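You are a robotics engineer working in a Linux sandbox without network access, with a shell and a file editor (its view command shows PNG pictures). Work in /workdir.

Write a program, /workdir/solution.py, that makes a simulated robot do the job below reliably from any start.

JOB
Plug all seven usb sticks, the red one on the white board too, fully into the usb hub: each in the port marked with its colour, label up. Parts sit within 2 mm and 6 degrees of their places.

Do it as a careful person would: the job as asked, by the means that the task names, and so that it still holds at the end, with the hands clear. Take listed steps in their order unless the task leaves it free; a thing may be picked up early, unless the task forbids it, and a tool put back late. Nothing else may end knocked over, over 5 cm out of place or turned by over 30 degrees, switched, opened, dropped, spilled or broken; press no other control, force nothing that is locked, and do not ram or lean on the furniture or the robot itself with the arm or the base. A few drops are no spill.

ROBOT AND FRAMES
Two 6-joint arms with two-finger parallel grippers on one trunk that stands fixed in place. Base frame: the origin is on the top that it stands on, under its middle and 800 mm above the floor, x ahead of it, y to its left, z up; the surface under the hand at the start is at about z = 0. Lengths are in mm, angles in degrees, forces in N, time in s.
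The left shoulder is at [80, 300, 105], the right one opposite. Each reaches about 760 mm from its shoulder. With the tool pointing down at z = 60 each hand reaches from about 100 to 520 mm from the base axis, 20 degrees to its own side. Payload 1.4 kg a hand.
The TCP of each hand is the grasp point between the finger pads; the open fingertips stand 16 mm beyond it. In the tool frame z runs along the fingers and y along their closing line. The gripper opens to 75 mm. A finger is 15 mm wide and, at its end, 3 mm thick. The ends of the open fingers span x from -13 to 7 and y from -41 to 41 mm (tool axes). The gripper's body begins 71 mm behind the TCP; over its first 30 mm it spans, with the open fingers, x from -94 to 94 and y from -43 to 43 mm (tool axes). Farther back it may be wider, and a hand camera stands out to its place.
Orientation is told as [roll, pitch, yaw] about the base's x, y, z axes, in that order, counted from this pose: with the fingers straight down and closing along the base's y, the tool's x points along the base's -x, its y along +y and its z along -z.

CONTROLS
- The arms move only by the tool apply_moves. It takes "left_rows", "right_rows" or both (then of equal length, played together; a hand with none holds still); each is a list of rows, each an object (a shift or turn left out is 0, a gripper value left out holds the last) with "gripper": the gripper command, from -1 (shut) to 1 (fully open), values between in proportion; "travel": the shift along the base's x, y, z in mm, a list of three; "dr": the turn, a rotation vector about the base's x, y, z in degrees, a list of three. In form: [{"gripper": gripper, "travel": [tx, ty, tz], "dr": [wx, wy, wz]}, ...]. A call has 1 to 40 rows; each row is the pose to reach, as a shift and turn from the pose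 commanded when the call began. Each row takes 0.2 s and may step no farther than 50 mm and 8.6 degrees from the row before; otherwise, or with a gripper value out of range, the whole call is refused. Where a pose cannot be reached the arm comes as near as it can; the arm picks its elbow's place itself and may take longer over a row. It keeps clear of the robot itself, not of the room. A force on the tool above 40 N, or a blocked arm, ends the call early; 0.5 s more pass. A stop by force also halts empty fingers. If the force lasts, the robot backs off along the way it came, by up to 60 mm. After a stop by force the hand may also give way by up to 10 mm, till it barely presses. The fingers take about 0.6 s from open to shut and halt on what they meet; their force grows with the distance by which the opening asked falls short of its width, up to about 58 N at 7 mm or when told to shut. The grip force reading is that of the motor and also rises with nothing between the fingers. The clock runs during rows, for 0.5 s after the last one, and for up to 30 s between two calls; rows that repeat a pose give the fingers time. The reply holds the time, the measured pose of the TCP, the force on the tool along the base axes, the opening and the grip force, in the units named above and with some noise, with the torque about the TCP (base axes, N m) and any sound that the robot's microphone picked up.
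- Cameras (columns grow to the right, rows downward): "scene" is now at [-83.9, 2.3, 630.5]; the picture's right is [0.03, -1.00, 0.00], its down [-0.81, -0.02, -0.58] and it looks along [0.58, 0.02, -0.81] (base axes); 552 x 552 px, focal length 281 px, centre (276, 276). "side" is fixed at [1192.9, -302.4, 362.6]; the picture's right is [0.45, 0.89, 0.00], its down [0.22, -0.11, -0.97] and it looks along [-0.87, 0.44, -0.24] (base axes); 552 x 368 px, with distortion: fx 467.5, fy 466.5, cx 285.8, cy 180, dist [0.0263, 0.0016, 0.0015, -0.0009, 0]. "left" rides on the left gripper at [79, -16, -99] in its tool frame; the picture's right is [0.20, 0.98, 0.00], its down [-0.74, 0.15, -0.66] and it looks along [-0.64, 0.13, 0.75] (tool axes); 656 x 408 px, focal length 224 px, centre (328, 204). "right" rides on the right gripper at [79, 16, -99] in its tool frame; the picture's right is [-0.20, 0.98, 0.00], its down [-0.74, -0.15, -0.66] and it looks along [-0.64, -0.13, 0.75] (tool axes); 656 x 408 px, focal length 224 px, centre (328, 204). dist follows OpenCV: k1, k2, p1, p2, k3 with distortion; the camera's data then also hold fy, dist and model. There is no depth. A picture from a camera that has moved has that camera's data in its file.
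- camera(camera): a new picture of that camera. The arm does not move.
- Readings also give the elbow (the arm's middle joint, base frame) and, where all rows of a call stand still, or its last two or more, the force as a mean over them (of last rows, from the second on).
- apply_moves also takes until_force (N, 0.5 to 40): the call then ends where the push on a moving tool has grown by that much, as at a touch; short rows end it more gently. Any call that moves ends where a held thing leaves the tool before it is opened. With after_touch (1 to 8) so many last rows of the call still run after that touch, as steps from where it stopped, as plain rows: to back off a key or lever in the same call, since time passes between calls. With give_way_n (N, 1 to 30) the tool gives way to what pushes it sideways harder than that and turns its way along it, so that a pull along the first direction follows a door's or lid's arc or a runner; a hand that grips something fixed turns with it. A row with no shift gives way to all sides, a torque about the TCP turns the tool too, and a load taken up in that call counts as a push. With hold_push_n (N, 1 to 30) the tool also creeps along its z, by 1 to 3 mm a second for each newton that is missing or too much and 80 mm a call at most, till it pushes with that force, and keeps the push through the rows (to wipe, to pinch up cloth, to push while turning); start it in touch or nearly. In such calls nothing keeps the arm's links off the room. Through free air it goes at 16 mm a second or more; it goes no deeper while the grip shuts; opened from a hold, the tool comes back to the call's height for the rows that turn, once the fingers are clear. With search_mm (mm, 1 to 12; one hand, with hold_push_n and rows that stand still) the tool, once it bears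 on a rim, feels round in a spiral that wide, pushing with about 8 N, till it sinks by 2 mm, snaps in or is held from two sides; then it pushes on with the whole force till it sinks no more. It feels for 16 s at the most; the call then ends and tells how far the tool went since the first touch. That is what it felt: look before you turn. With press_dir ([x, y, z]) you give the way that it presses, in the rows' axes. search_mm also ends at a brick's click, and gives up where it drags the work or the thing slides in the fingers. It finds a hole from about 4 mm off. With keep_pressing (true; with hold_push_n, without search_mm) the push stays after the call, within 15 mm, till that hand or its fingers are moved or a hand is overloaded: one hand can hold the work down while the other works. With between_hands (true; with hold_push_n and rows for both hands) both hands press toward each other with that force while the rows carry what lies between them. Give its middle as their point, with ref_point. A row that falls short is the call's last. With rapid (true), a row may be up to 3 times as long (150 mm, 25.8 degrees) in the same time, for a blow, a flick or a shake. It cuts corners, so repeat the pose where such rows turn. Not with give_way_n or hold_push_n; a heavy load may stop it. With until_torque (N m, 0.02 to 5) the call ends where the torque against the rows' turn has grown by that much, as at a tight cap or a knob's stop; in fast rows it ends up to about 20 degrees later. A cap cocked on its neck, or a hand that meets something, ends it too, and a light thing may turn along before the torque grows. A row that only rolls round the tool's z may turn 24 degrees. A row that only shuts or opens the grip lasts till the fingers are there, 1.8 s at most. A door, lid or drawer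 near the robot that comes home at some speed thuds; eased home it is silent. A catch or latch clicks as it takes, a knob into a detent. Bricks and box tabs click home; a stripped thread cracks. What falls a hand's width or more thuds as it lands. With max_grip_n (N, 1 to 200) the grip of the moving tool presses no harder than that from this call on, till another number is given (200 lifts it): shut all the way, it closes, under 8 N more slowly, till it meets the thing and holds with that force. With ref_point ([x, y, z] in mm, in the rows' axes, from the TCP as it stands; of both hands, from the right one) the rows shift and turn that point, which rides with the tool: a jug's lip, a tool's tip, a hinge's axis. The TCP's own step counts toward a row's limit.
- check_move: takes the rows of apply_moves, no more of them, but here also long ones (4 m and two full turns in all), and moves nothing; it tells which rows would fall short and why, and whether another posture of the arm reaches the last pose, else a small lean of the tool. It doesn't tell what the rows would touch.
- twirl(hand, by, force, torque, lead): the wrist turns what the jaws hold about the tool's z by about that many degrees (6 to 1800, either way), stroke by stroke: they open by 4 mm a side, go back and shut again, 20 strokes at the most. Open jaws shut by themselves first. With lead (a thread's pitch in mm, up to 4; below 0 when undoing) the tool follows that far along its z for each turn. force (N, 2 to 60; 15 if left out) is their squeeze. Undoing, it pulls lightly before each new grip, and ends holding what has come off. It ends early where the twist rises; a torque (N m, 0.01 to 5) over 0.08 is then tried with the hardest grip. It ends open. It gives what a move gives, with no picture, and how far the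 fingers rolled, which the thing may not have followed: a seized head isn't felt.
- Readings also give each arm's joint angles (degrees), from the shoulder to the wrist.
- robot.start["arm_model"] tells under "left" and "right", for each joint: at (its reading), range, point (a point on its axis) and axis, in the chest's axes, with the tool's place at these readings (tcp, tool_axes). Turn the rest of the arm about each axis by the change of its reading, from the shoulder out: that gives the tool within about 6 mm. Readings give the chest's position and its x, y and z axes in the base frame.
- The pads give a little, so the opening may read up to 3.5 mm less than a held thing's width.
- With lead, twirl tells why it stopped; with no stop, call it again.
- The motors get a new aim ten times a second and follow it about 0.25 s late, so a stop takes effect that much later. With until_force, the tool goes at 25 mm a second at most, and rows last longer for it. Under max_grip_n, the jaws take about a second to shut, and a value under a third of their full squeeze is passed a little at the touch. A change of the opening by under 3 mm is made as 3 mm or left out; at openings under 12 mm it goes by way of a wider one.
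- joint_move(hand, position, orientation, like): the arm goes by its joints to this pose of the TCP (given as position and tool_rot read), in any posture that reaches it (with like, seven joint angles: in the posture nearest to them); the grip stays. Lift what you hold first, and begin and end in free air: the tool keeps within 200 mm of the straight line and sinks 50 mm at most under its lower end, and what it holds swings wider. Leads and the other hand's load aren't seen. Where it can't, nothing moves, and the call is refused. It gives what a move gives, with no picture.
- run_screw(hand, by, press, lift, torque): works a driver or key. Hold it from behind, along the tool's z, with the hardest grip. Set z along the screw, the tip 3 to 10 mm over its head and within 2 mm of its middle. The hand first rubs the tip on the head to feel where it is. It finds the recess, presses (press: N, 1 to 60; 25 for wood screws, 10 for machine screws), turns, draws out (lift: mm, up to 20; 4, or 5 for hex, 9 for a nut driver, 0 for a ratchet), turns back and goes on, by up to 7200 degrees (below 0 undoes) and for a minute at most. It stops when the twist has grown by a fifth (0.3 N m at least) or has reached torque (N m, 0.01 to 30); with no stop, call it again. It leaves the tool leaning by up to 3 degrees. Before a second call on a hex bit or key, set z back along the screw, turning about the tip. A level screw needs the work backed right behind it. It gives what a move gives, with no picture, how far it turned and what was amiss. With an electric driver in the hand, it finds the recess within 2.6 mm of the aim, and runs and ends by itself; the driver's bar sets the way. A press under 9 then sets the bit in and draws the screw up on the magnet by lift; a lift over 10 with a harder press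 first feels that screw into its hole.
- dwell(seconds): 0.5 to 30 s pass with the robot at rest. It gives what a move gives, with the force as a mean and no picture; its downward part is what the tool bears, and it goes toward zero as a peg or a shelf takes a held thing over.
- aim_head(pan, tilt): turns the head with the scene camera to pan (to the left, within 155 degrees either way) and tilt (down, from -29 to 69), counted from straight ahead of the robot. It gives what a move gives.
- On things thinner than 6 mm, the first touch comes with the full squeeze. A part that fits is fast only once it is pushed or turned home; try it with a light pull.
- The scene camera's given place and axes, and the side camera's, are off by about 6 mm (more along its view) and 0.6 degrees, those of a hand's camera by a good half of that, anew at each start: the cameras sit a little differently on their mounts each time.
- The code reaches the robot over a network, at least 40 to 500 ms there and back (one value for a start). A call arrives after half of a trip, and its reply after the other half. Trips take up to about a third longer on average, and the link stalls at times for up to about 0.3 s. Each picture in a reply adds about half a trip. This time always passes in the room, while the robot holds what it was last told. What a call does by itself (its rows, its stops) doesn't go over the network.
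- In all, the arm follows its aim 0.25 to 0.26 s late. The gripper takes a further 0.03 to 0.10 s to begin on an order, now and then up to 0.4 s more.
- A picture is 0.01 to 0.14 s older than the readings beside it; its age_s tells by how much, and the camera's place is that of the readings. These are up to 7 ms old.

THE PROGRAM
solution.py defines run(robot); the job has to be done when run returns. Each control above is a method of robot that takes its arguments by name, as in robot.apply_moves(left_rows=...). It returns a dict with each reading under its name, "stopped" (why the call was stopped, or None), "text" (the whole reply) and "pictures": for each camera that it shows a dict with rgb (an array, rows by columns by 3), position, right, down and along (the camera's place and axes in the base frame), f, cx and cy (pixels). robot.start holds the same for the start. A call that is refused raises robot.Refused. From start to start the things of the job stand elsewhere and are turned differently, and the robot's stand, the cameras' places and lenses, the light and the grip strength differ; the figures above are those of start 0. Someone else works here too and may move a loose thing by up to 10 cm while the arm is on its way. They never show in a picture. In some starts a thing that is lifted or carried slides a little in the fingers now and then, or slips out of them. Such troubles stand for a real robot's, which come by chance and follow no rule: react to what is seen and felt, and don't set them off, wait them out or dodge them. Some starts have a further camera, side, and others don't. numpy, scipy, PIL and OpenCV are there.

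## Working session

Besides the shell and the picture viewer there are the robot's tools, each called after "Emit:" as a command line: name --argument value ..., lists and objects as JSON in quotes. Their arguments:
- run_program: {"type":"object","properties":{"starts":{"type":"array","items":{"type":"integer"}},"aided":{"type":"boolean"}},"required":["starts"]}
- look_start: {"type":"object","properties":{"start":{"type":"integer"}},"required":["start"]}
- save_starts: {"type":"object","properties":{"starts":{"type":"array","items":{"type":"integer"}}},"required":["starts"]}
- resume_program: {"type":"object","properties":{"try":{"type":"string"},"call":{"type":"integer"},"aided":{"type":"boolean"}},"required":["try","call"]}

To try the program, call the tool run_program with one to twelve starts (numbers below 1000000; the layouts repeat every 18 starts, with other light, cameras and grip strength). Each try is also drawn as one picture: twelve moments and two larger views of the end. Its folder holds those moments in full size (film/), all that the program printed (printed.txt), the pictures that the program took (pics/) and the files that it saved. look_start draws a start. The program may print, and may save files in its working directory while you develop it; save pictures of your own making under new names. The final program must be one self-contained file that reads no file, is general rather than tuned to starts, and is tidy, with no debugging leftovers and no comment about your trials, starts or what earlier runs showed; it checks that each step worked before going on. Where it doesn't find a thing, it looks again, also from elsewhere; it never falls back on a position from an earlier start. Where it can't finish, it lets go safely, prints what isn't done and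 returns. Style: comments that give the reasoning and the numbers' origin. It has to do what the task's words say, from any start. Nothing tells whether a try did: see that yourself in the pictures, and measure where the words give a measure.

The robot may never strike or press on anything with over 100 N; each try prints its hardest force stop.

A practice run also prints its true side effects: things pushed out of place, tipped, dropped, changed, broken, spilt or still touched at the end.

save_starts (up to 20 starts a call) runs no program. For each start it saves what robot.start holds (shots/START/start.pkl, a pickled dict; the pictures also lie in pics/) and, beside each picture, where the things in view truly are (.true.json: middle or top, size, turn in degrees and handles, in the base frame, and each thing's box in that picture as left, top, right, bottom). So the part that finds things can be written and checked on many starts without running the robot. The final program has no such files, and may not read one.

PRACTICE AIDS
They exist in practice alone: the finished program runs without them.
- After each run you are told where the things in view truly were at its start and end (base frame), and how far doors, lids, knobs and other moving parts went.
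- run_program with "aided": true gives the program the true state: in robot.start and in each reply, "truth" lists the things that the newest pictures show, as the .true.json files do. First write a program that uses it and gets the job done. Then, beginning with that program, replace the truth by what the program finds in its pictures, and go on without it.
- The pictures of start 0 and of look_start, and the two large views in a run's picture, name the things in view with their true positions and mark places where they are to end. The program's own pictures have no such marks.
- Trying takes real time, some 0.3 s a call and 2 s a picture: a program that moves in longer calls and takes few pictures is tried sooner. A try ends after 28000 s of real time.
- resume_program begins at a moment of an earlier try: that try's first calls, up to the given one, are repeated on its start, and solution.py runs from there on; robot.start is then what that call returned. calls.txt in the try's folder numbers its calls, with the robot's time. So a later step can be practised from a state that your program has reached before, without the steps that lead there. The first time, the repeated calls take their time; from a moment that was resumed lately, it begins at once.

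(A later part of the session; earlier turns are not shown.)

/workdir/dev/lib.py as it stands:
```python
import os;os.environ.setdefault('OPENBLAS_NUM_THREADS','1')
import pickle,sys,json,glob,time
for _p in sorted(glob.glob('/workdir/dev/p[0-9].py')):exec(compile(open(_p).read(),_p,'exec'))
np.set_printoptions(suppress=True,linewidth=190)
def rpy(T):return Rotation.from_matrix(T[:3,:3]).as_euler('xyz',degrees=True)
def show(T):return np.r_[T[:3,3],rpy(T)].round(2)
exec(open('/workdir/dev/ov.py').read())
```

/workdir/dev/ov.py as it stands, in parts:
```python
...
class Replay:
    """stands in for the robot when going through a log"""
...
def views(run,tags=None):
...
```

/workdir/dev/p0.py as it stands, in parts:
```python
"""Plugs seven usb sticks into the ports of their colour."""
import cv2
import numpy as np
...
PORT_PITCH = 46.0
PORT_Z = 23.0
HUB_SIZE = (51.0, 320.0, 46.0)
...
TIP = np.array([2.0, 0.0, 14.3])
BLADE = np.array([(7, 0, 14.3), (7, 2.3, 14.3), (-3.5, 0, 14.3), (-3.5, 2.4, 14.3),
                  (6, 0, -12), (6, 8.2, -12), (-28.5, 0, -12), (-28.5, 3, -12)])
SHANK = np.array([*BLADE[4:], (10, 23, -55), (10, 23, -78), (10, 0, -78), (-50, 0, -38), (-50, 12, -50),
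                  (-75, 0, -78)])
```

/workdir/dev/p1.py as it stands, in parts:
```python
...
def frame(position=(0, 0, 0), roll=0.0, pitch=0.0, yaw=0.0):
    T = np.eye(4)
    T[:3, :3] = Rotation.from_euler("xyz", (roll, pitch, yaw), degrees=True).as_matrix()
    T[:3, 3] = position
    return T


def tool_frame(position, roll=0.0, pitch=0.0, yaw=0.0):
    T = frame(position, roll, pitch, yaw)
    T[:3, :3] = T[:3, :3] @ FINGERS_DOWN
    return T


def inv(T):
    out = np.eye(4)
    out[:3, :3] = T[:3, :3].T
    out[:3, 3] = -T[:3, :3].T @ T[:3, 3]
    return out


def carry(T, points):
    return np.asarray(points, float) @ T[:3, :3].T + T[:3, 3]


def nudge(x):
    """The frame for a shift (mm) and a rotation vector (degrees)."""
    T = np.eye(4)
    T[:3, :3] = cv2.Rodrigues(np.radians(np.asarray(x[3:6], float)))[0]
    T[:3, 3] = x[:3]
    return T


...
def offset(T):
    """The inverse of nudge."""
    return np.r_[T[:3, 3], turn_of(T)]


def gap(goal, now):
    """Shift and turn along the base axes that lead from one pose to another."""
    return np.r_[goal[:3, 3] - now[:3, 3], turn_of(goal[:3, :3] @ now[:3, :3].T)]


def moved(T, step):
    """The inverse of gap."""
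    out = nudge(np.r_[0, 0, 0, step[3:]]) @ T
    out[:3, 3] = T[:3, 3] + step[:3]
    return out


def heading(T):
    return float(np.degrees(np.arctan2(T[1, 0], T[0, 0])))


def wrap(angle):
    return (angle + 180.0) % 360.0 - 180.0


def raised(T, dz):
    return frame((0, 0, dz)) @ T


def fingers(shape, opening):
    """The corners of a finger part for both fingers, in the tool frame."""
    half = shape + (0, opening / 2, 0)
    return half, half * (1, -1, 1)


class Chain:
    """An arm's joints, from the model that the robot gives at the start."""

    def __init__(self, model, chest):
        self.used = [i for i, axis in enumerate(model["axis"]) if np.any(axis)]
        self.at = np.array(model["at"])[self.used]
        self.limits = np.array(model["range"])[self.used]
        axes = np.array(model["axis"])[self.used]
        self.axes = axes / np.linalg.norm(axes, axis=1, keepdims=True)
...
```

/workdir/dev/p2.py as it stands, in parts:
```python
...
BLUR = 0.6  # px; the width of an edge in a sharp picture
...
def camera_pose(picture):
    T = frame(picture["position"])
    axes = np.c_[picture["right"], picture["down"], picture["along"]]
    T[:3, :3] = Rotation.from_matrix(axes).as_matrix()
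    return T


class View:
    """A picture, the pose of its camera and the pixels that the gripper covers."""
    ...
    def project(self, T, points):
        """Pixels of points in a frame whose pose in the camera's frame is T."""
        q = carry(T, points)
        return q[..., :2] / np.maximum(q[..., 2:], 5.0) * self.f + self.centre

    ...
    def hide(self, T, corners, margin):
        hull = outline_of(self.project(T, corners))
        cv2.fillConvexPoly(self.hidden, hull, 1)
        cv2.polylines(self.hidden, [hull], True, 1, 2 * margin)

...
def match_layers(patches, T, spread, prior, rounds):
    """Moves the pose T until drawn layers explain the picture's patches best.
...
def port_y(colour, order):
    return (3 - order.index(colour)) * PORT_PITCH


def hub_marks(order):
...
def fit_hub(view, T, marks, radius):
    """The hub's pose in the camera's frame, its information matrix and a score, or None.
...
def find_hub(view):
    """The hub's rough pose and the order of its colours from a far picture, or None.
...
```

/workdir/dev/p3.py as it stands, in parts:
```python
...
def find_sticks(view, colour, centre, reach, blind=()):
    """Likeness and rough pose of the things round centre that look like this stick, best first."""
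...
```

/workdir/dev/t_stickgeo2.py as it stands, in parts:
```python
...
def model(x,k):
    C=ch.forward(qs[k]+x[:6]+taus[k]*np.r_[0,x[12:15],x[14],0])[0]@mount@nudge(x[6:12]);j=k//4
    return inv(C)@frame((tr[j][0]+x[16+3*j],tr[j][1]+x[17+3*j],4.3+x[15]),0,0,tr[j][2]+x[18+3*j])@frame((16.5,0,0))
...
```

```bash
cd /workdir
python3 - <<'E'
import pickle,numpy as np
st=pickle.load(open('/workdir/shots/0/start.pkl','rb'))
print({k:v for k,v in st['arm_model']['left'].items()});print(st.keys())
L=pickle.load(open('/workdir/runs/010_start0/log.pkl','rb'))
t=[o for n,k,o in L if n.startswith('check')];print(len(t),t[0].keys());print({x['text'][:400] for x in t[:40:9]})
L=pickle.load(open('/workdir/runs/015_start0/log.pkl','rb'))
print([o for n,k,o in L if n.startswith('apply')][5]['text'])
E
```

```text
{'at': [0.37, 25.57, 0.0, 76.25, 79.35, 89.61, 0.46], 'range': [[-148.0, 173.0], [-88.0, 118.0], [0.0, 0.0], [2.0, 175.0], [-88.0, 88.0], [2.0, 178.0], [-118.0, 118.0]], 'point': [[60.0, 300.0, -40.9], [80.0, 299.8, 0.0], [80.0, 299.8, 0.0], [193.9, 299.1, 238.2], [446.0, 297.5, 246.7], [484.0, 297.3, 171.9], [443.8, 297.3, 137.5]], 'axis': [[0.0, 0.0, -1.0], [0.0064, 1.0, 0.0], [0.0, 0.0, 0.0], [0.0064, 1.0, 0.0], [0.0064, 1.0, 0.0], [0.9998, -0.0064, -0.0205], [0.0205, 0.0067, 0.9998]], 'slides': [False, False, False, False, False, False, False], 'tcp': [397.1, 296.4, 7.4], 'tool_axes': [[-0.9998, -0.0016, 0.0205], [-0.0017, 1.0, -0.0066], [-0.0205, -0.0067, -0.9998]]}
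dict_keys(['stopped', 'text', 't', 'left_position', 'left_tool_rot', 'left_force', 'left_moment', 'left_grip_width', 'left_grasp_force', 'left_joint angles', 'left_elbow', 'right_position', 'right_tool_rot', 'right_force', 'right_moment', 'right_grip_width', 'right_grasp_force', 'right_joint angles', 'right_elbow', 'chest position', 'chest axes', 'head pan, tilt', 'pictures', 'arm_model'])Traceback (most recent call last):
  File "<stdin>", line 4, in <module>
FileNotFoundError: [Errno 2] No such file or directory: '/workdir/runs/010_start0/log.pkl'
```

```bash
cd /workdir; python3 - <<'E'
s=open('/workdir/dev/p1.py').read()
i=s.index('class Chain:')
s=s[:i]+'''def carry_each(T, points):
    """carry for a stack of frames."""
    return points @ T[..., :3, :3].swapaxes(-1, -2) + T[..., None, :3, 3]


class Chain:
    """An arm's joints, from the model that the robot gives at the start. All methods take stacks."""

    def __init__(self, model, chest):
        self.used = [i for i, axis in enumerate(model["axis"]) if np.any(axis)]
        self.at = np.array(model["at"])[self.used]
        self.low, self.high = np.array(model["range"], float)[self.used].T
        # The elbow is straight at a reading of 14 degrees; the arm is kept from snapping through.
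        self.low[2] = 20
        axes = np.array(model["axis"])[self.used]
        self.axes = axes / np.linalg.norm(axes, axis=1, keepdims=True)
        self.points = np.array(model["point"])[self.used] + chest
        self.tool = frame(np.array(model["tcp"]) + chest)
        self.tool[:3, :3] = Rotation.from_matrix(np.array(model["tool_axes"]).T).as_matrix()
        self.cross = np.array([np.cross(np.eye(3), axis) for axis in self.axes])
        self.foot = self.points[0, :2]

    def forward(self, q):
        """The tool's pose, and a point and the direction of each joint's axis."""
        angles = np.radians(q - self.at)[..., None, None]
        turns = np.eye(3) + np.sin(angles) * self.cross + (1 - np.cos(angles)) * (self.cross @ self.cross)
        links = np.zeros((*turns.shape[:-2], 4, 4))
        links[..., :3, :3], links[..., 3, 3] = turns, 1
        links[..., :3, 3] = self.points - (turns @ self.points[..., None])[..., 0]
        for i in range(1, 6):
            links[..., i, :, :] = links[..., i - 1, :, :] @ links[..., i, :, :]
        points, axes = ((links[..., :3, :3] @ v[..., None])[..., 0] for v in (self.points, self.axes))
        return links[..., 5, :, :] @ self.tool, points + links[..., :3, 3], axes

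    def weight_torques(self, q):
        """Torques (N m) of the links' weights, with masses (kg) usual for an arm of this size."""
        _, points, axes = self.forward(q)
        torques = np.zeros(np.shape(q))
        for last, ends, mass in ((1, [1, 2], 1.5), (2, [2, 3], 1.0), (3, [4], 0.45), (5, [5], 0.9)):
            arm = (points[..., ends, :].mean(-2, keepdims=True) - points) / 1000
            torques += 9.81 * mass * (axes[..., 1] * arm[..., 0] - axes[..., 0] * arm[..., 1]) * (np.arange(6) <= last)
        return torques

    def first_guess(self, T):
        """The starting posture, swung toward the tool pose T."""
        wrist = carry_each(T, np.array([(-44, 0, -170)]))[..., 0, :2] - self.foot
        bearing = np.degrees(np.arctan2(wrist[..., 1], wrist[..., 0]))
        yaw = np.degrees(np.arctan2(-T[..., 1, 0], -T[..., 0, 0]))
        q = np.tile(self.at, (*bearing.shape, 1))
        q[..., 0], q[..., 5] = bearing * self.axes[0, 2], wrap(yaw - bearing) * np.sign(self.axes[5, 2])
        return q

    def solve(self, T, q, bend=lambda q: 0, margin=0.0):
        """The joint angles from q on that come nearest to T, and the miss in mm or degrees.

        bend(q) is what the true angles have over q. The joints keep margin degrees from their limits.
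        """
        low, high = self.low + margin, self.high - margin
        q = np.clip(np.broadcast_to(q, (*T.shape[:-2], 6)), low, high)
        for _ in range(18):
            now, points, axes = self.forward(q + bend(q))
            turn = np.degrees(np.cross(now[..., :3, :3], T[..., :3, :3], axis=-2).sum(-1) / 2)
            miss = np.concatenate([T[..., :3, 3] - now[..., :3, 3], turn], -1)
            size = np.linalg.norm(miss, axis=-1)
            if size.max() < 0.02:
                break
            J = np.concatenate([np.radians(np.cross(axes, now[..., None, :3, 3] - points)), axes], -1)
            pull = (J @ miss[..., None])[..., 0]
            J[((q <= low) & (pull < 0)) | ((q >= high) & (pull > 0))] = 0
            damping = (0.001 + 0.01 * size)[..., None, None] * np.eye(6)
            step = np.linalg.solve(J @ J.swapaxes(-1, -2) + damping, J @ miss[..., None])[..., 0]
            q = np.clip(q + step / np.maximum(1, np.abs(step).max(-1, keepdims=True) / 25), low, high)
        return q, size
'''
open('/workdir/dev/p1.py','w').write(s)
E
cat > dev/p4.py <<'E'


# ---------------------------------------------------------------------------- the arms

# What is unknown about an arm, as mean and spread: six joint offsets (degrees), the camera's
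# shift (mm) and turn on its mount, and how far shoulder, elbow and wrist bend (degrees per N m).
ERROR_MEAN = np.r_[np.zeros(12), 0.05, 0.4, 1.2]
ERROR_SPREAD = np.r_[np.full(6, 2.5), np.full(3, 3.0), np.full(3, 0.35), 0.1, 0.2, 0.4]
# Friction leaves each joint about this many degrees short of its aim. Shaking the aims by as
# much frees the joints; with these signs their effects at the fingertips nearly cancel.
SHAKE = np.array([0.17, 0.3, -0.3, 0.4, 0.2, 0.2])
WIGGLE = np.outer((3, -2.2, 1.6, -1.1, 0.6, 0), SHAKE)
# Degrees by which each joint yields to a N m, in its servo and its gears together.
YIELD = np.array([0.74, 0.74, 0.74, 3.5, 3.5, 3.5])
# At this height of the TCP, fingers and stick pass 20 mm over the pins that stand behind the hub.
CARRY_HEIGHT = 92.0


class Trouble(Exception):
    """A step did not work."""


class Hand:
    """One arm. All poses are true ones: readings are corrected by the arm's error model.

    A path is an array of joint readings to aim at, one after the other.
    """

    def __init__(self, robot, side):
        self.robot, self.side = robot, side
        self.outward = 1 if side == "left" else -1
        self.chain = Chain(robot.start["arm_model"][side], np.array(robot.start["chest position"]))
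        self.errors = ERROR_MEAN.copy()
        self.read(robot.start)
        self.aim = self.q
        self.mount = inv(self.chain.forward(self.q)[0]) @ camera_pose(robot.start["pictures"][side])
        self.held = None

    def read(self, reply):
        # The pose reading is steadier than the joints' own.
        reading = tool_frame(reply[self.side + "_position"], *reply[self.side + "_tool_rot"])
        joints = np.array(reply[self.side + "_joint angles"])[self.chain.used]
        self.q = self.chain.solve(reading, joints, margin=-5)[0]
        self.opening = reply[self.side + "_grip_width"]
        self.force = np.array(reply[self.side + "_force"])  # DEV

    def bend(self, q, errors=None):
        errors = self.errors if errors is None else errors
        return errors[:6] + self.chain.weight_torques(q) * np.r_[0, errors[12:15], errors[14], 0]

    def true_pose(self, q, errors=None):
        return self.chain.forward(q + self.bend(q, errors))[0]

    @property
    def pose(self):
        return self.true_pose(self.q)

    def camera_in_tool(self, errors=None):
        return self.mount @ nudge((self.errors if errors is None else errors)[6:12])

    def joints_for(self, T, near=None):
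        """The joint readings that bring the tool nearest to T, and the miss."""
        return self.chain.solve(T, self.chain.first_guess(T) if near is None else near, self.bend, margin=2.0)

    def at_station(self, bearing, radius, height, pitch=-5.0, turn=0.0):
        """A tool pose told from the arm's foot; bearing and turn count outward."""
        return (frame((*self.chain.foot, 0), yaw=self.outward * bearing)
                @ tool_frame((radius, 0, height), 0, pitch, self.outward * turn))

    def look(self):
        view = View(self.robot.camera(camera=self.side)["pictures"][self.side], self.pose @ self.camera_in_tool())
        tool = inv(self.camera_in_tool())
        for part in (*fingers(BLADE, self.opening), *fingers(SHANK, self.opening)):
            view.hide(tool, part, 2)
        # The gripper's body fills the picture behind the fingers' roots.
        view.hide(tool, [(x, y, -62) for x in (10, -94) for y in (-50, 50)], 3)
        return view

    def line(self, T, step=30.0, start=None):
        """The path along a straight line to T, in steps of at most step mm."""
        start = self.aim if start is None else start
        first = self.true_pose(start)
        way = gap(T, first)
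        count = int(max(np.linalg.norm(way[:3]) / step, np.linalg.norm(way[3:]) / 7)) + 1
        return self.joints_for(np.array([moved(first, way * k / count) for k in range(1, count + 1)]), start)[0]

    def swing(self, start, end):
        """The path by the joints between two postures, lifted where it would dip."""
        share = np.linspace(0, 1, int(np.abs(end - start).max() / 6) + 2)[1:, None]
        path = start + share * (end - start)
        poses = self.true_pose(path)
        heights = self.true_pose(np.array([start, end]))[:, 2, 3]
        poses[:, 2, 3] = np.maximum(poses[:, 2, 3], min(heights.max(), CARRY_HEIGHT) * 4 * (share * (1 - share))[:, 0]
                                    + heights.min() * (1 - 2 * share[:, 0]) ** 2)
        return self.joints_for(poses, path)[0]

    def unfolded(self, q):
        """A posture near q at middle reach, from which the arm can swing round freely."""
        T = self.true_pose(q)
        if 200 < np.linalg.norm(T[:2, 3] - self.chain.foot) < 440:
            return q
        bearing = self.outward * self.chain.axes[0, 2] * q[0]
        return np.r_[self.joints_for(self.at_station(bearing, 330, CARRY_HEIGHT + 15))[0][:5], q[5]]

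    def route(self, T, then=()):
        """A path over everything on the table to T, or None if the robot cannot follow one.

        The poses in then must also be in reach from there.
        """
        goal, miss = self.joints_for(T)
        if miss > 15:
            return None
        onward = [self.joints_for(P, goal)[0] for P in then]
        now = self.true_pose(self.aim)
        # Close to its own foot the arm cannot rise so high; there it is enough to clear the hub.
        for height in (CARRY_HEIGHT, HUB_SIZE[2] + 24):
            up = self.line(raised(now, max(0, height - now[2, 3])))
            down = self.line(raised(T, max(0, height - T[2, 3])), start=goal)[::-1]
            stops = [up[-1], self.unfolded(up[-1]), self.unfolded(down[0]), down[0]]
            swings = [self.swing(a, b) for a, b in zip(stops, stops[1:]) if a is not b]
            path = np.vstack([up, up[-1], *swings, down, goal])
            if self.can_follow(np.vstack([path, *onward]), len(onward) + len(down) + 1):
                return path
        return None

    def rows(self, path):
        start, poses = self.chain.forward(self.aim)[0], self.chain.forward(path)[0]
        steps = [gap(T, start) for T in poses]
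        return [{"travel": step[:3].tolist(), "dr": step[3:].tolist()} for step in steps]

    def can_follow(self, path, keep=0):
        """Asks the robot whether it reaches all of a path, thinned to 40 rows but for the last keep."""
        head = len(path) - keep
        if len(path) > 40:
            path = np.vstack([path[np.linspace(0, head - 1, 40 - keep).astype(int)], path[head:]])
        return "fall short" not in self.robot.check_move(**{self.side + "_rows": self.rows(path)})["text"]

    def follow(self, path, opening=None, **options):
        """Plays a path, in rows that keep well within the robot's 50 mm and 8.6 degrees."""
        aims = [self.aim]
        for q in np.atleast_2d(path):
            poses = self.chain.forward(np.linspace(aims[-1], q, 5))[0]
            steps = np.array([gap(b, a) for a, b in zip(poses, poses[1:])])
            effort = max(np.linalg.norm(steps[:, :3], axis=1).max() / 45, np.linalg.norm(steps[:, 3:], axis=1).max() / 7.5)
            aims += list(np.linspace(aims[-1], q, int(4 * effort) + 2)[1:])
        aims = np.array(aims[1:])
        while len(aims):
            rows = self.rows(aims[:40])
            # Rotation vectors are ambiguous near half a turn, so a call ends well before that.
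            count = next((k for k, row in enumerate(rows) if np.linalg.norm(row["dr"]) > 110), len(rows))
            if opening is not None:
                rows[0]["gripper"] = float(np.clip(opening / 37.5 - 1, -1, 1))
            reply = self.robot.apply_moves(**{self.side + "_rows": rows[:count]}, **options)
            self.read(reply)
            # After a stop or a row that fell short, the robot counts on from where it is.
            short = "out of reach" in reply["text"]
            self.aim, aims = self.q if reply["stopped"] or short else aims[count - 1], aims[count:]
            if short or "leant" in reply["text"]: note("   !!", self.side, [l for l in reply["text"].split("\n") if "out of reach" in l or "leant" in l])  # DEV
            if reply["stopped"]:
                raise Trouble(reply["stopped"])

    def travel(self, T, opening=None, then=()):
        path = self.route(T, then)
        if path is None:
            raise Trouble("no way there")
        self.follow(path, opening)

    def settle(self, T, step=15.0, tolerance=1.2):
        """Goes to T through free air and works the joints through their friction."""
        for _ in range(3):
            path = self.line(T, step)
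            self.follow(np.vstack([path[:-1], path[-1] + WIGGLE]))
            # What is left is the sag here; further aims are counted from where the arm is.
            self.aim = self.q
            if np.linalg.norm(gap(T, self.pose)[:3]) < tolerance:
                return
        if np.linalg.norm(gap(T, self.pose)[:3]) > 4:
            raise Trouble("the hand does not get to its place")

    def lead(self, q, point, force):
        """How far the aims must lead the joints q to exert a force on a point, the tool staying as it is."""
        _, points, axes = self.chain.forward(q + self.bend(q))
        return YIELD * (axes * np.cross(point - points, force[..., None, :])).sum(-1) / 1000

    def close(self, limits=(200,)):
        for limit in limits:
            self.follow(self.aim, 0, max_grip_n=limit)

    def open(self, opening):
        self.held = None
        for _ in range(3):
            # The call may be stopped as the stick leaves the fingers.
            with contextlib.suppress(Trouble):
                self.follow(self.aim, opening)
            if self.opening > opening - 5:
                return

    def park(self):
        """Out to the arm's own side, clear of the other arm and of the scene camera's view."""
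        T = self.at_station(20, 330, 130)
        if np.linalg.norm(gap(T, self.pose)[:3]) > 30:
            self.travel(T)


def fit_fingers(view, T, opening):
    """The tool's pose in the camera's frame, from the fingertips' outlines; T is good to 6 mm."""
    prior = T
    for blur in (5.0, 2.5, 1.2, 0.8):
        image = cv2.GaussianBlur(view.rgb, (0, 0), np.sqrt(blur ** 2 - BLUR ** 2))
        patches = []
        for blade in fingers(BLADE, opening):
            tip = view.project(T, blade[:4]).mean(0)
            uv = np.round(tip).astype(int) + np.mgrid[-22:23, -22:15].reshape(2, -1).T

            def inside(P, uv=uv, blade=blade):
                corners = view.project(P, blade)
                corners = corners[cv2.convexHull(corners.astype(np.float32), returnPoints=False)[:, 0]]
                normals = (np.roll(corners, -1, 0) - corners)[:, ::-1] * (-1, 1)
                normals /= np.linalg.norm(normals, axis=1, keepdims=True)
                return (uv @ normals.T - (corners * normals).sum(1)).min(1)

            near = np.abs(inside(T)) < 3 + 2.5 * blur
            a, b = ((uv - tip) / 20).T

            def draw(P, near=near, a=a, b=b, inside=inside):
                free = ndtr(-inside(P) / blur)
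                return np.stack([np.ones(len(a)), free, free * a, free * b, free * a * a, free * b * b], -1)[near]

            patches.append((image[uv[near, 1], uv[near, 0]], draw))
        T = match_layers(patches, T, (6, 6, 6, 0.01, 0.01, 0.01), prior, 5)[0]
    return T


class HubSurvey:
    """The hub's pose and both arms' errors, fitted together to what the hand cameras see."""

    def __init__(self, hands, pose, order):
        self.hands, self.order, self.marks = hands, order, hub_marks(order)
        self.place = np.r_[pose[:2, 3], heading(pose)]
        # The scene camera's own error is about 10 mm and a degree on the table.
        self.mean = np.r_[ERROR_MEAN, ERROR_MEAN, self.place]
        self.spread = np.r_[ERROR_SPREAD, ERROR_SPREAD, 10, 10, 1.0]
        self.sightings = {hand: [] for hand in hands}
        self.fingertips = {}

    @property
    def pose(self):
        return frame((*self.place[:2], 0), yaw=self.place[2])

    @property
    def corners(self):
        return carry(self.pose, [(x, y * HUB_SIZE[1], z) for x in (0, HUB_SIZE[0]) for y in (-0.5, 0.5)
                                 for z in (0, HUB_SIZE[2])])

    def port(self, colour):
        return frame((0, port_y(colour, self.order), PORT_Z))

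    def sight(self, hand, view):
        """Fits the hub in a hand's picture and learns from it."""
        guess, known = inv(view.pose) @ self.pose, len(self.sightings[hand])
        # An arm's first guess can be more than a port off, so the neighbouring places compete.
        shifts = [0] if known else np.arange(-3, 4) * 0.7 * PORT_PITCH
        fits = [fit_hub(view, guess @ frame((0, y, 0)), self.marks, 50 if known < 2 else 25) for y in shifts]
        fits = [fit_hub(view, fit[0], self.marks, 8) for fit in sorted(filter(None, fits), key=lambda f: -f[2])[:2]]
        fit = max(filter(None, fits), key=lambda f: f[2], default=None)
        note("   hub", hand.side, [f and round(f[2], 2) for f in fits], quiet=True)  # DEV
        if fit is None or fit[2] < (0.8 if known else 1.6):
            return
        # The error model itself is good to about 0.5 mm and 0.1 degrees.
        scatter = np.linalg.inv(fit[1] + 1e-3 * np.eye(6)) + np.diag(np.repeat((0.5, 0.1), 3) ** 2)
        self.sightings[hand].append((hand.q, fit[0], np.linalg.cholesky(np.linalg.inv(scatter)).T))
        self.adjust()

    def learn_fingers(self, hand, views):
        """The fingers stay put in the pictures, so in the mean of them all they stand out alone."""
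        mean = copy.copy(views[0])
        mean.rgb = np.mean([view.rgb for view in views], 0)
        self.fingertips[hand] = carry(fit_fingers(mean, inv(hand.camera_in_tool()), hand.opening), TIP)
        self.adjust()

    def adjust(self):
        def misses(x):
            hub, out = frame((*x[-3:-1], 0), yaw=x[-1]), [(x - self.mean) / self.spread]
            for hand, errors in zip(self.hands, np.split(x[:-3], 2)):
                camera = hand.camera_in_tool(errors)
                if hand in self.fingertips:
                    out.append((carry(camera, self.fingertips[hand]) - TIP) / 0.4)
                tools = hand.true_pose(np.reshape([q for q, _, _ in self.sightings[hand]], (-1, 6)), errors)
                out += [weight @ offset(inv(tool @ camera @ T) @ hub)
                        for tool, (_, T, weight) in zip(tools, self.sightings[hand])]
            return np.concatenate(out)

        x = np.r_[self.hands[0].errors, self.hands[1].errors, self.place]
        fit = least_squares(misses, x, x_scale=self.spread, loss="soft_l1", f_scale=4, max_nfev=12, ftol=1e-3)
        (self.hands[0].errors, self.hands[1].errors), self.place = np.split(fit.x[:-3], 2), fit.x[-3:]
        self.cost = fit.cost  # DEV

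    def calibrate(self, hand):
        """Looks at the hub with the wrist turned every way, which tells the joints' errors apart."""
        side, views = hand.outward, []
        for x, y, z, roll, pitch, yaw in ((-20, 0, 115, 0, -10, 0), (-20, 0, 95, 0, -25, -35), (-10, -20, 90, 0, -20, 30),
                                          (-10, 0, 95, -20, -5, 0), (-10, 0, 95, 20, -5, -10), (-25, 60, 85, 0, -20, 0),
                                          (-25, -60, 85, 0, -25, -20)):
            # The middle of the views is 210 mm inward of the arm's foot, or at the hub's end.
            y = np.clip(hand.chain.foot[1] - side * 210 - self.place[1], -130, 130) + side * y
            try:
                hand.travel(self.pose @ tool_frame((x, y, z), side * roll, pitch, side * yaw))
            except Trouble as e:
                note("   cal skipped", hand.side, y, e)  # DEV
                continue
            views.append(hand.look())
            self.sight(hand, views[-1])
        if len(self.sightings[hand]) >= 3:
            self.learn_fingers(hand, views)
        note("cal", hand.side, len(self.sightings[hand]), hand.errors.round(1), self.place.round(1), round(self.cost))  # DEV
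        hand.park()
        return hand in self.fingertips
E
sed -i 's/^import cv2$/import contextlib\nimport copy\n\nimport cv2/' dev/p0.py
cat > dev/lib.py <<'E'
import os;os.environ.setdefault('OPENBLAS_NUM_THREADS','1')
import pickle,sys,json,glob,time
for _p in sorted(glob.glob('/workdir/dev/p[0-9].py')):exec(compile(open(_p).read(),_p,'exec'))
np.set_printoptions(suppress=True,linewidth=190)
def rpy(T):return Rotation.from_matrix(T[:3,:3]).as_euler('xyz',degrees=True)
def show(T):return np.r_[T[:3,3],rpy(T)].round(1)
def note(*a,quiet=False):print(*a)
exec(open('/workdir/dev/ov.py').read())
E
cat > /tmp/d1.py <<'E'
exec(open('/workdir/dev/lib.py').read())
for s in(41,20,67):
    L=pickle.load(open(f'/workdir/runs/016_start{s}/log.pkl','rb'));rb=Replay(L);hands=[Hand(rb,x) for x in('left','right')]
    p=rb.start['pictures']['scene'];hub=HubSurvey(hands,*find_hub(View(p,camera_pose(p))));vs={h:[] for h in hands};t0=time.time()
    note=lambda *a,quiet=0:print(a[2],end=' ')
    for n,k,o in L[1:]:
        if 'left_position' in o:
            for h in hands:h.read(o)
        if n=='camera:cal':
            h=hands[k['camera']=='right'];rb.pic=o;V=h.look();hub.sight(h,V);vs[h].append(V);h.op=h.opening
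    print()
    for h in hands:
        a=carry(inv(h.camera_in_tool()),TIP);c=hub.cost;h.opening=h.op;hub.learn_fingers(h,vs[h]);print(s,h.side,h.errors.round(1),'finger-model',(h.camera_in_tool()[:3,:3]@(hub.fingertips[h]-a)).round(1),'finger-nominal',(carry(h.mount,hub.fingertips[h])-TIP).round(1),round(c),round(hub.cost))
    print(hub.place.round(1),time.time()-t0)
E
python3 /tmp/d1.py 2>&1 | sed 's/np.float64//g'
```

```text
[3.66, 3.66] [2.9] [3.09] [3.77] [3.75] [4.16] [3.53, 3.53] [2.79] [1.93] [3.13] [3.53] 
41 left [-3.9  0.1 -0.8  1.4 -1.9 -3.8  0.5 -0.7 -2.4  0.2 -0.1 -0.1  0.   0.2  0.6] finger-model [-0.2  0.8  1.9] finger-nominal [-2.8  0.4  1.2] 37 39
41 right [ 3.1  0.1 -1.9 -5.1  0.7 -2.  -2.2 -0.6 -2.8 -0.1 -0.   0.   0.   0.2  0.4] finger-model [ 1.3 -0.2  2.5] finger-nominal [-2.2  1.7  2.2] 39 42
[211.1 136.7   3.2] 16.696348190307617
[3.39, 3.39] [2.17] [2.35] [2.53] [2.98] [3.79] [2.66, 2.66] [3.0] [1.78] [3.79] [3.04] 
20 left [ 1.2 -0.1 -0.6 -1.8 -0.6 -1.9  1.4 -5.3  1.  -0.3  0.1  0.1  0.   0.1  0.8] finger-model [-0.7  0.   1. ] finger-nominal [-3.4 -1.  -3.7] 26 27
20 right [-1.5  0.5 -0.9  1.9  0.8 -2.5  0.3 -2.2  2.  -0.2  0.3  0.1 -0.   0.3  0.4] finger-model [0.4 0.  2.1] finger-nominal [ 0.4 -0.9 -2.4] 27 28
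[212.2 174.9  -1.4] 16.604291200637817
[3.66, 3.66] [3.47] [2.61] [3.22] [3.29] [4.03] [2.87, 2.87] [2.86] [1.91] [3.48] [2.09] [2.28] 
67 left [-0.5  0.1 -0.1 -0.6 -1.8  0.4 -0.6 -4.4  3.3 -0.3  0.1 -0.   0.1  0.1  0.9] finger-model [-0.1  0.3 -0.8] finger-nominal [-0.5  0.7 -5.1] 73 73
67 right [-1.4 -0.2 -0.2  1.1 -0.4 -1.   2.5 -1.4 -9.5 -0.1  0.  -0.2  0.1  0.2  0.8] finger-model [-0.7  0.3  1.9] finger-nominal [-6.6 -3.9  6.6] 73 75
[159.3  77.6  -0.6] 17.568608283996582
```

```bash
cd /workdir && ls -la . dev && cat dev/p0.py dev/p1.py
```

```text
.:
total 84
drwxr-xr-x  7 agent agent  4096 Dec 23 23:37 .
drwxr-xr-x 22 root  root   4096 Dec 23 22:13 ..
drwxr-xr-x  3 agent agent  4096 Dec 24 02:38 dev
-rw-r--r--  1 agent agent   619 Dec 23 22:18 montage.py
drwxr-xr-x  2 agent agent  4096 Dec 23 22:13 pics
drwxr-xr-x 22 agent agent  4096 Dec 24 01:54 runs
drwxr-xr-x 20 agent agent  4096 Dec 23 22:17 shots
-rw-r--r--  1 agent agent 40459 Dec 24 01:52 solution.py
drwxr-xr-x  3 agent agent  4096 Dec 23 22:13 start0

dev:
total 168
drwxr-xr-x 3 agent agent  4096 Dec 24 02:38 .
drwxr-xr-x 7 agent agent  4096 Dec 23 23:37 ..
-rw-r--r-- 1 agent agent  1807 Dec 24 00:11 e1.py
-rw-r--r-- 1 agent agent   898 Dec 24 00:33 e2.py
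-rw-r--r-- 1 agent agent  1257 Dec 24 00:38 e3.py
-rw-r--r-- 1 agent agent  2233 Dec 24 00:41 e4.py
-rw-r--r-- 1 agent agent  1273 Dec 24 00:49 e5.py
-rw-r--r-- 1 agent agent  3586 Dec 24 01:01 e6.py
-rw-r--r-- 1 agent agent  4018 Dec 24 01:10 e7.py
-rw-r--r-- 1 agent agent  4850 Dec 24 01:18 e8.py
-rw-r--r-- 1 agent agent  1975 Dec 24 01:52 e9.py
-rw-r--r-- 1 agent agent  3580 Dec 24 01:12 ecal.py
-rw-r--r-- 1 agent agent  4001 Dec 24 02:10 geo.py
-rw-r--r-- 1 agent agent  1792 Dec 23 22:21 h.py
-rw-r--r-- 1 agent agent  3417 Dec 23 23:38 hub0.py
-rw-r--r-- 1 agent agent  5358 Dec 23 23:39 hub1.py
-rw-r--r-- 1 agent agent  2003 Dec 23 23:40 kin0.py
-rw-r--r-- 1 agent agent   440 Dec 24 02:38 lib.py
-rwxr-xr-x 1 agent agent   142 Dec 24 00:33 mk.sh
-rw-r--r-- 1 agent agent   615 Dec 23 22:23 mont.py
drwxr-xr-x 2 agent agent  4096 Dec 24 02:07 old
-rw-r--r-- 1 agent agent  1913 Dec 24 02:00 ov.py
-rw-r--r-- 1 agent agent  1623 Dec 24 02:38 p0.py
-rw-r--r-- 1 agent agent  5949 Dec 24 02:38 p1.py
-rw-r--r-- 1 agent agent 14254 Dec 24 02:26 p2.py
-rw-r--r-- 1 agent agent 10949 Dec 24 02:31 p3.py
-rw-r--r-- 1 agent agent 16268 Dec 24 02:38 p4.py
-rw-r--r-- 1 agent agent   887 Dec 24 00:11 rec.py
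-rw-r--r-- 1 agent agent  4378 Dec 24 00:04 t_stickgeo.py
-rw-r--r-- 1 agent agent  2347 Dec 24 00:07 t_stickgeo2.py
"""Plugs seven usb sticks into the ports of their colour."""
import contextlib
import copy

import cv2
import numpy as np
from scipy.optimize import least_squares, linear_sum_assignment
from scipy.spatial.transform import Rotation
from scipy.special import ndtr

COLOURS = ("red", "white", "green", "orange", "black", "yellow", "blue")
# Print colours as sRGB, read off the labels and scaled so that white is 1.
TINT = {"red": (0.88, 0.12, 0.12), "white": (1.0, 1.0, 1.0), "green": (0.13, 0.58, 0.22),
        "orange": (0.98, 0.47, 0.11), "black": (0.15, 0.15, 0.16), "yellow": (0.98, 0.77, 0.12),
        "blue": (0.13, 0.29, 0.77)}

# Hub frame: on the table under the middle port, x into the hub, z up. All sizes come from
# a bundle adjustment of hand camera pictures.
PORT_PITCH = 46.0
PORT_Z = 23.0
HUB_SIZE = (51.0, 320.0, 46.0)

# Stick frame: middle of the body's front face, x toward the plug, z toward the label.
BODY_LENGTH = 43.5
BODY_HALF_WIDTH = 9.35
BODY_HALF_HEIGHT = 4.0
PLUG_LENGTH = 13.5
PLUG_HALF_WIDTH = 5.95
PLUG_HALF_HEIGHT = 1.9
LABEL_X = -17.4
STICK_MIDDLE = (PLUG_LENGTH - BODY_LENGTH) / 2

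# One finger in the tool frame as (x, distance outward from its pad, z), measured in the hands'
# own pictures. It is a thin blade that widens toward -x like a wedge.
TIP = np.array([2.0, 0.0, 14.3])
BLADE = np.array([(7, 0, 14.3), (7, 2.3, 14.3), (-3.5, 0, 14.3), (-3.5, 2.4, 14.3),
                  (6, 0, -12), (6, 8.2, -12), (-28.5, 0, -12), (-28.5, 3, -12)])
SHANK = np.array([*BLADE[4:], (10, 23, -55), (10, 23, -78), (10, 0, -78), (-50, 0, -38), (-50, 12, -50),
                  (-75, 0, -78)])
# ---------------------------------------------------------------------------- geometry

FINGERS_DOWN = np.diag([-1.0, 1.0, -1.0])


def frame(position=(0, 0, 0), roll=0.0, pitch=0.0, yaw=0.0):
    T = np.eye(4)
    T[:3, :3] = Rotation.from_euler("xyz", (roll, pitch, yaw), degrees=True).as_matrix()
    T[:3, 3] = position
    return T


def tool_frame(position, roll=0.0, pitch=0.0, yaw=0.0):
    T = frame(position, roll, pitch, yaw)
    T[:3, :3] = T[:3, :3] @ FINGERS_DOWN
    return T


def inv(T):
    out = np.eye(4)
    out[:3, :3] = T[:3, :3].T
    out[:3, 3] = -T[:3, :3].T @ T[:3, 3]
    return out


def carry(T, points):
    return np.asarray(points, float) @ T[:3, :3].T + T[:3, 3]


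def nudge(x):
    """The frame for a shift (mm) and a rotation vector (degrees)."""
    T = np.eye(4)
    T[:3, :3] = cv2.Rodrigues(np.radians(np.asarray(x[3:6], float)))[0]
    T[:3, 3] = x[:3]
    return T


def turn_of(R):
    return Rotation.from_matrix(R[:3, :3]).as_rotvec(degrees=True)


def offset(T):
    """The inverse of nudge."""
    return np.r_[T[:3, 3], turn_of(T)]


def gap(goal, now):
    """Shift and turn along the base axes that lead from one pose to another."""
    return np.r_[goal[:3, 3] - now[:3, 3], turn_of(goal[:3, :3] @ now[:3, :3].T)]


def moved(T, step):
    """The inverse of gap."""
    out = nudge(np.r_[0, 0, 0, step[3:]]) @ T
    out[:3, 3] = T[:3, 3] + step[:3]
    return out


def heading(T):
    return float(np.degrees(np.arctan2(T[1, 0], T[0, 0])))


def wrap(angle):
    return (angle + 180.0) % 360.0 - 180.0


def raised(T, dz):
    return frame((0, 0, dz)) @ T


def fingers(shape, opening):
    """The corners of a finger part for both fingers, in the tool frame."""
    half = shape + (0, opening / 2, 0)
    return half, half * (1, -1, 1)


def carry_each(T, points):
    """carry for a stack of frames."""
    return points @ T[..., :3, :3].swapaxes(-1, -2) + T[..., None, :3, 3]


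class Chain:
    """An arm's joints, from the model that the robot gives at the start. All methods take stacks."""

    def __init__(self, model, chest):
        self.used = [i for i, axis in enumerate(model["axis"]) if np.any(axis)]
        self.at = np.array(model["at"])[self.used]
        self.low, self.high = np.array(model["range"], float)[self.used].T
        # The elbow is straight at a reading of 14 degrees; the arm is kept from snapping through.
        self.low[2] = 20
        axes = np.array(model["axis"])[self.used]
        self.axes = axes / np.linalg.norm(axes, axis=1, keepdims=True)
        self.points = np.array(model["point"])[self.used] + chest
        self.tool = frame(np.array(model["tcp"]) + chest)
        self.tool[:3, :3] = Rotation.from_matrix(np.array(model["tool_axes"]).T).as_matrix()
        self.cross = np.array([np.cross(np.eye(3), axis) for axis in self.axes])
        self.foot = self.points[0, :2]

    def forward(self, q):
        """The tool's pose, and a point and the direction of each joint's axis."""
        angles = np.radians(q - self.at)[..., None, None]
        turns = np.eye(3) + np.sin(angles) * self.cross + (1 - np.cos(angles)) * (self.cross @ self.cross)
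        links = np.zeros((*turns.shape[:-2], 4, 4))
        links[..., :3, :3], links[..., 3, 3] = turns, 1
        links[..., :3, 3] = self.points - (turns @ self.points[..., None])[..., 0]
        for i in range(1, 6):
            links[..., i, :, :] = links[..., i - 1, :, :] @ links[..., i, :, :]
        points, axes = ((links[..., :3, :3] @ v[..., None])[..., 0] for v in (self.points, self.axes))
        return links[..., 5, :, :] @ self.tool, points + links[..., :3, 3], axes

    def weight_torques(self, q):
        """Torques (N m) of the links' weights, with masses (kg) usual for an arm of this size."""
        _, points, axes = self.forward(q)
        torques = np.zeros(np.shape(q))
        for last, ends, mass in ((1, [1, 2], 1.5), (2, [2, 3], 1.0), (3, [4], 0.45), (5, [5], 0.9)):
            arm = (points[..., ends, :].mean(-2, keepdims=True) - points) / 1000
            torques += 9.81 * mass * (axes[..., 1] * arm[..., 0] - axes[..., 0] * arm[..., 1]) * (np.arange(6) <= last)
        return torques

    def first_guess(self, T):
        """The starting posture, swung toward the tool pose T."""
        wrist = carry_each(T, np.array([(-44, 0, -170)]))[..., 0, :2] - self.foot
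        bearing = np.degrees(np.arctan2(wrist[..., 1], wrist[..., 0]))
        yaw = np.degrees(np.arctan2(-T[..., 1, 0], -T[..., 0, 0]))
        q = np.tile(self.at, (*bearing.shape, 1))
        q[..., 0], q[..., 5] = bearing * self.axes[0, 2], wrap(yaw - bearing) * np.sign(self.axes[5, 2])
        return q

    def solve(self, T, q, bend=lambda q: 0, margin=0.0):
        """The joint angles from q on that come nearest to T, and the miss in mm or degrees.

        bend(q) is what the true angles have over q. The joints keep margin degrees from their limits.
        """
        low, high = self.low + margin, self.high - margin
        q = np.clip(np.broadcast_to(q, (*T.shape[:-2], 6)), low, high)
        for _ in range(18):
            now, points, axes = self.forward(q + bend(q))
            turn = np.degrees(np.cross(now[..., :3, :3], T[..., :3, :3], axis=-2).sum(-1) / 2)
            miss = np.concatenate([T[..., :3, 3] - now[..., :3, 3], turn], -1)
            size = np.linalg.norm(miss, axis=-1)
            if size.max() < 0.02:
                break
            J = np.concatenate([np.radians(np.cross(axes, now[..., None, :3, 3] - points)), axes], -1)
            pull = (J @ miss[..., None])[..., 0]
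            J[((q <= low) & (pull < 0)) | ((q >= high) & (pull > 0))] = 0
            damping = (0.001 + 0.01 * size)[..., None, None] * np.eye(6)
            step = np.linalg.solve(J @ J.swapaxes(-1, -2) + damping, J @ miss[..., None])[..., 0]
            q = np.clip(q + step / np.maximum(1, np.abs(step).max(-1, keepdims=True) / 25), low, high)
        return q, size
```

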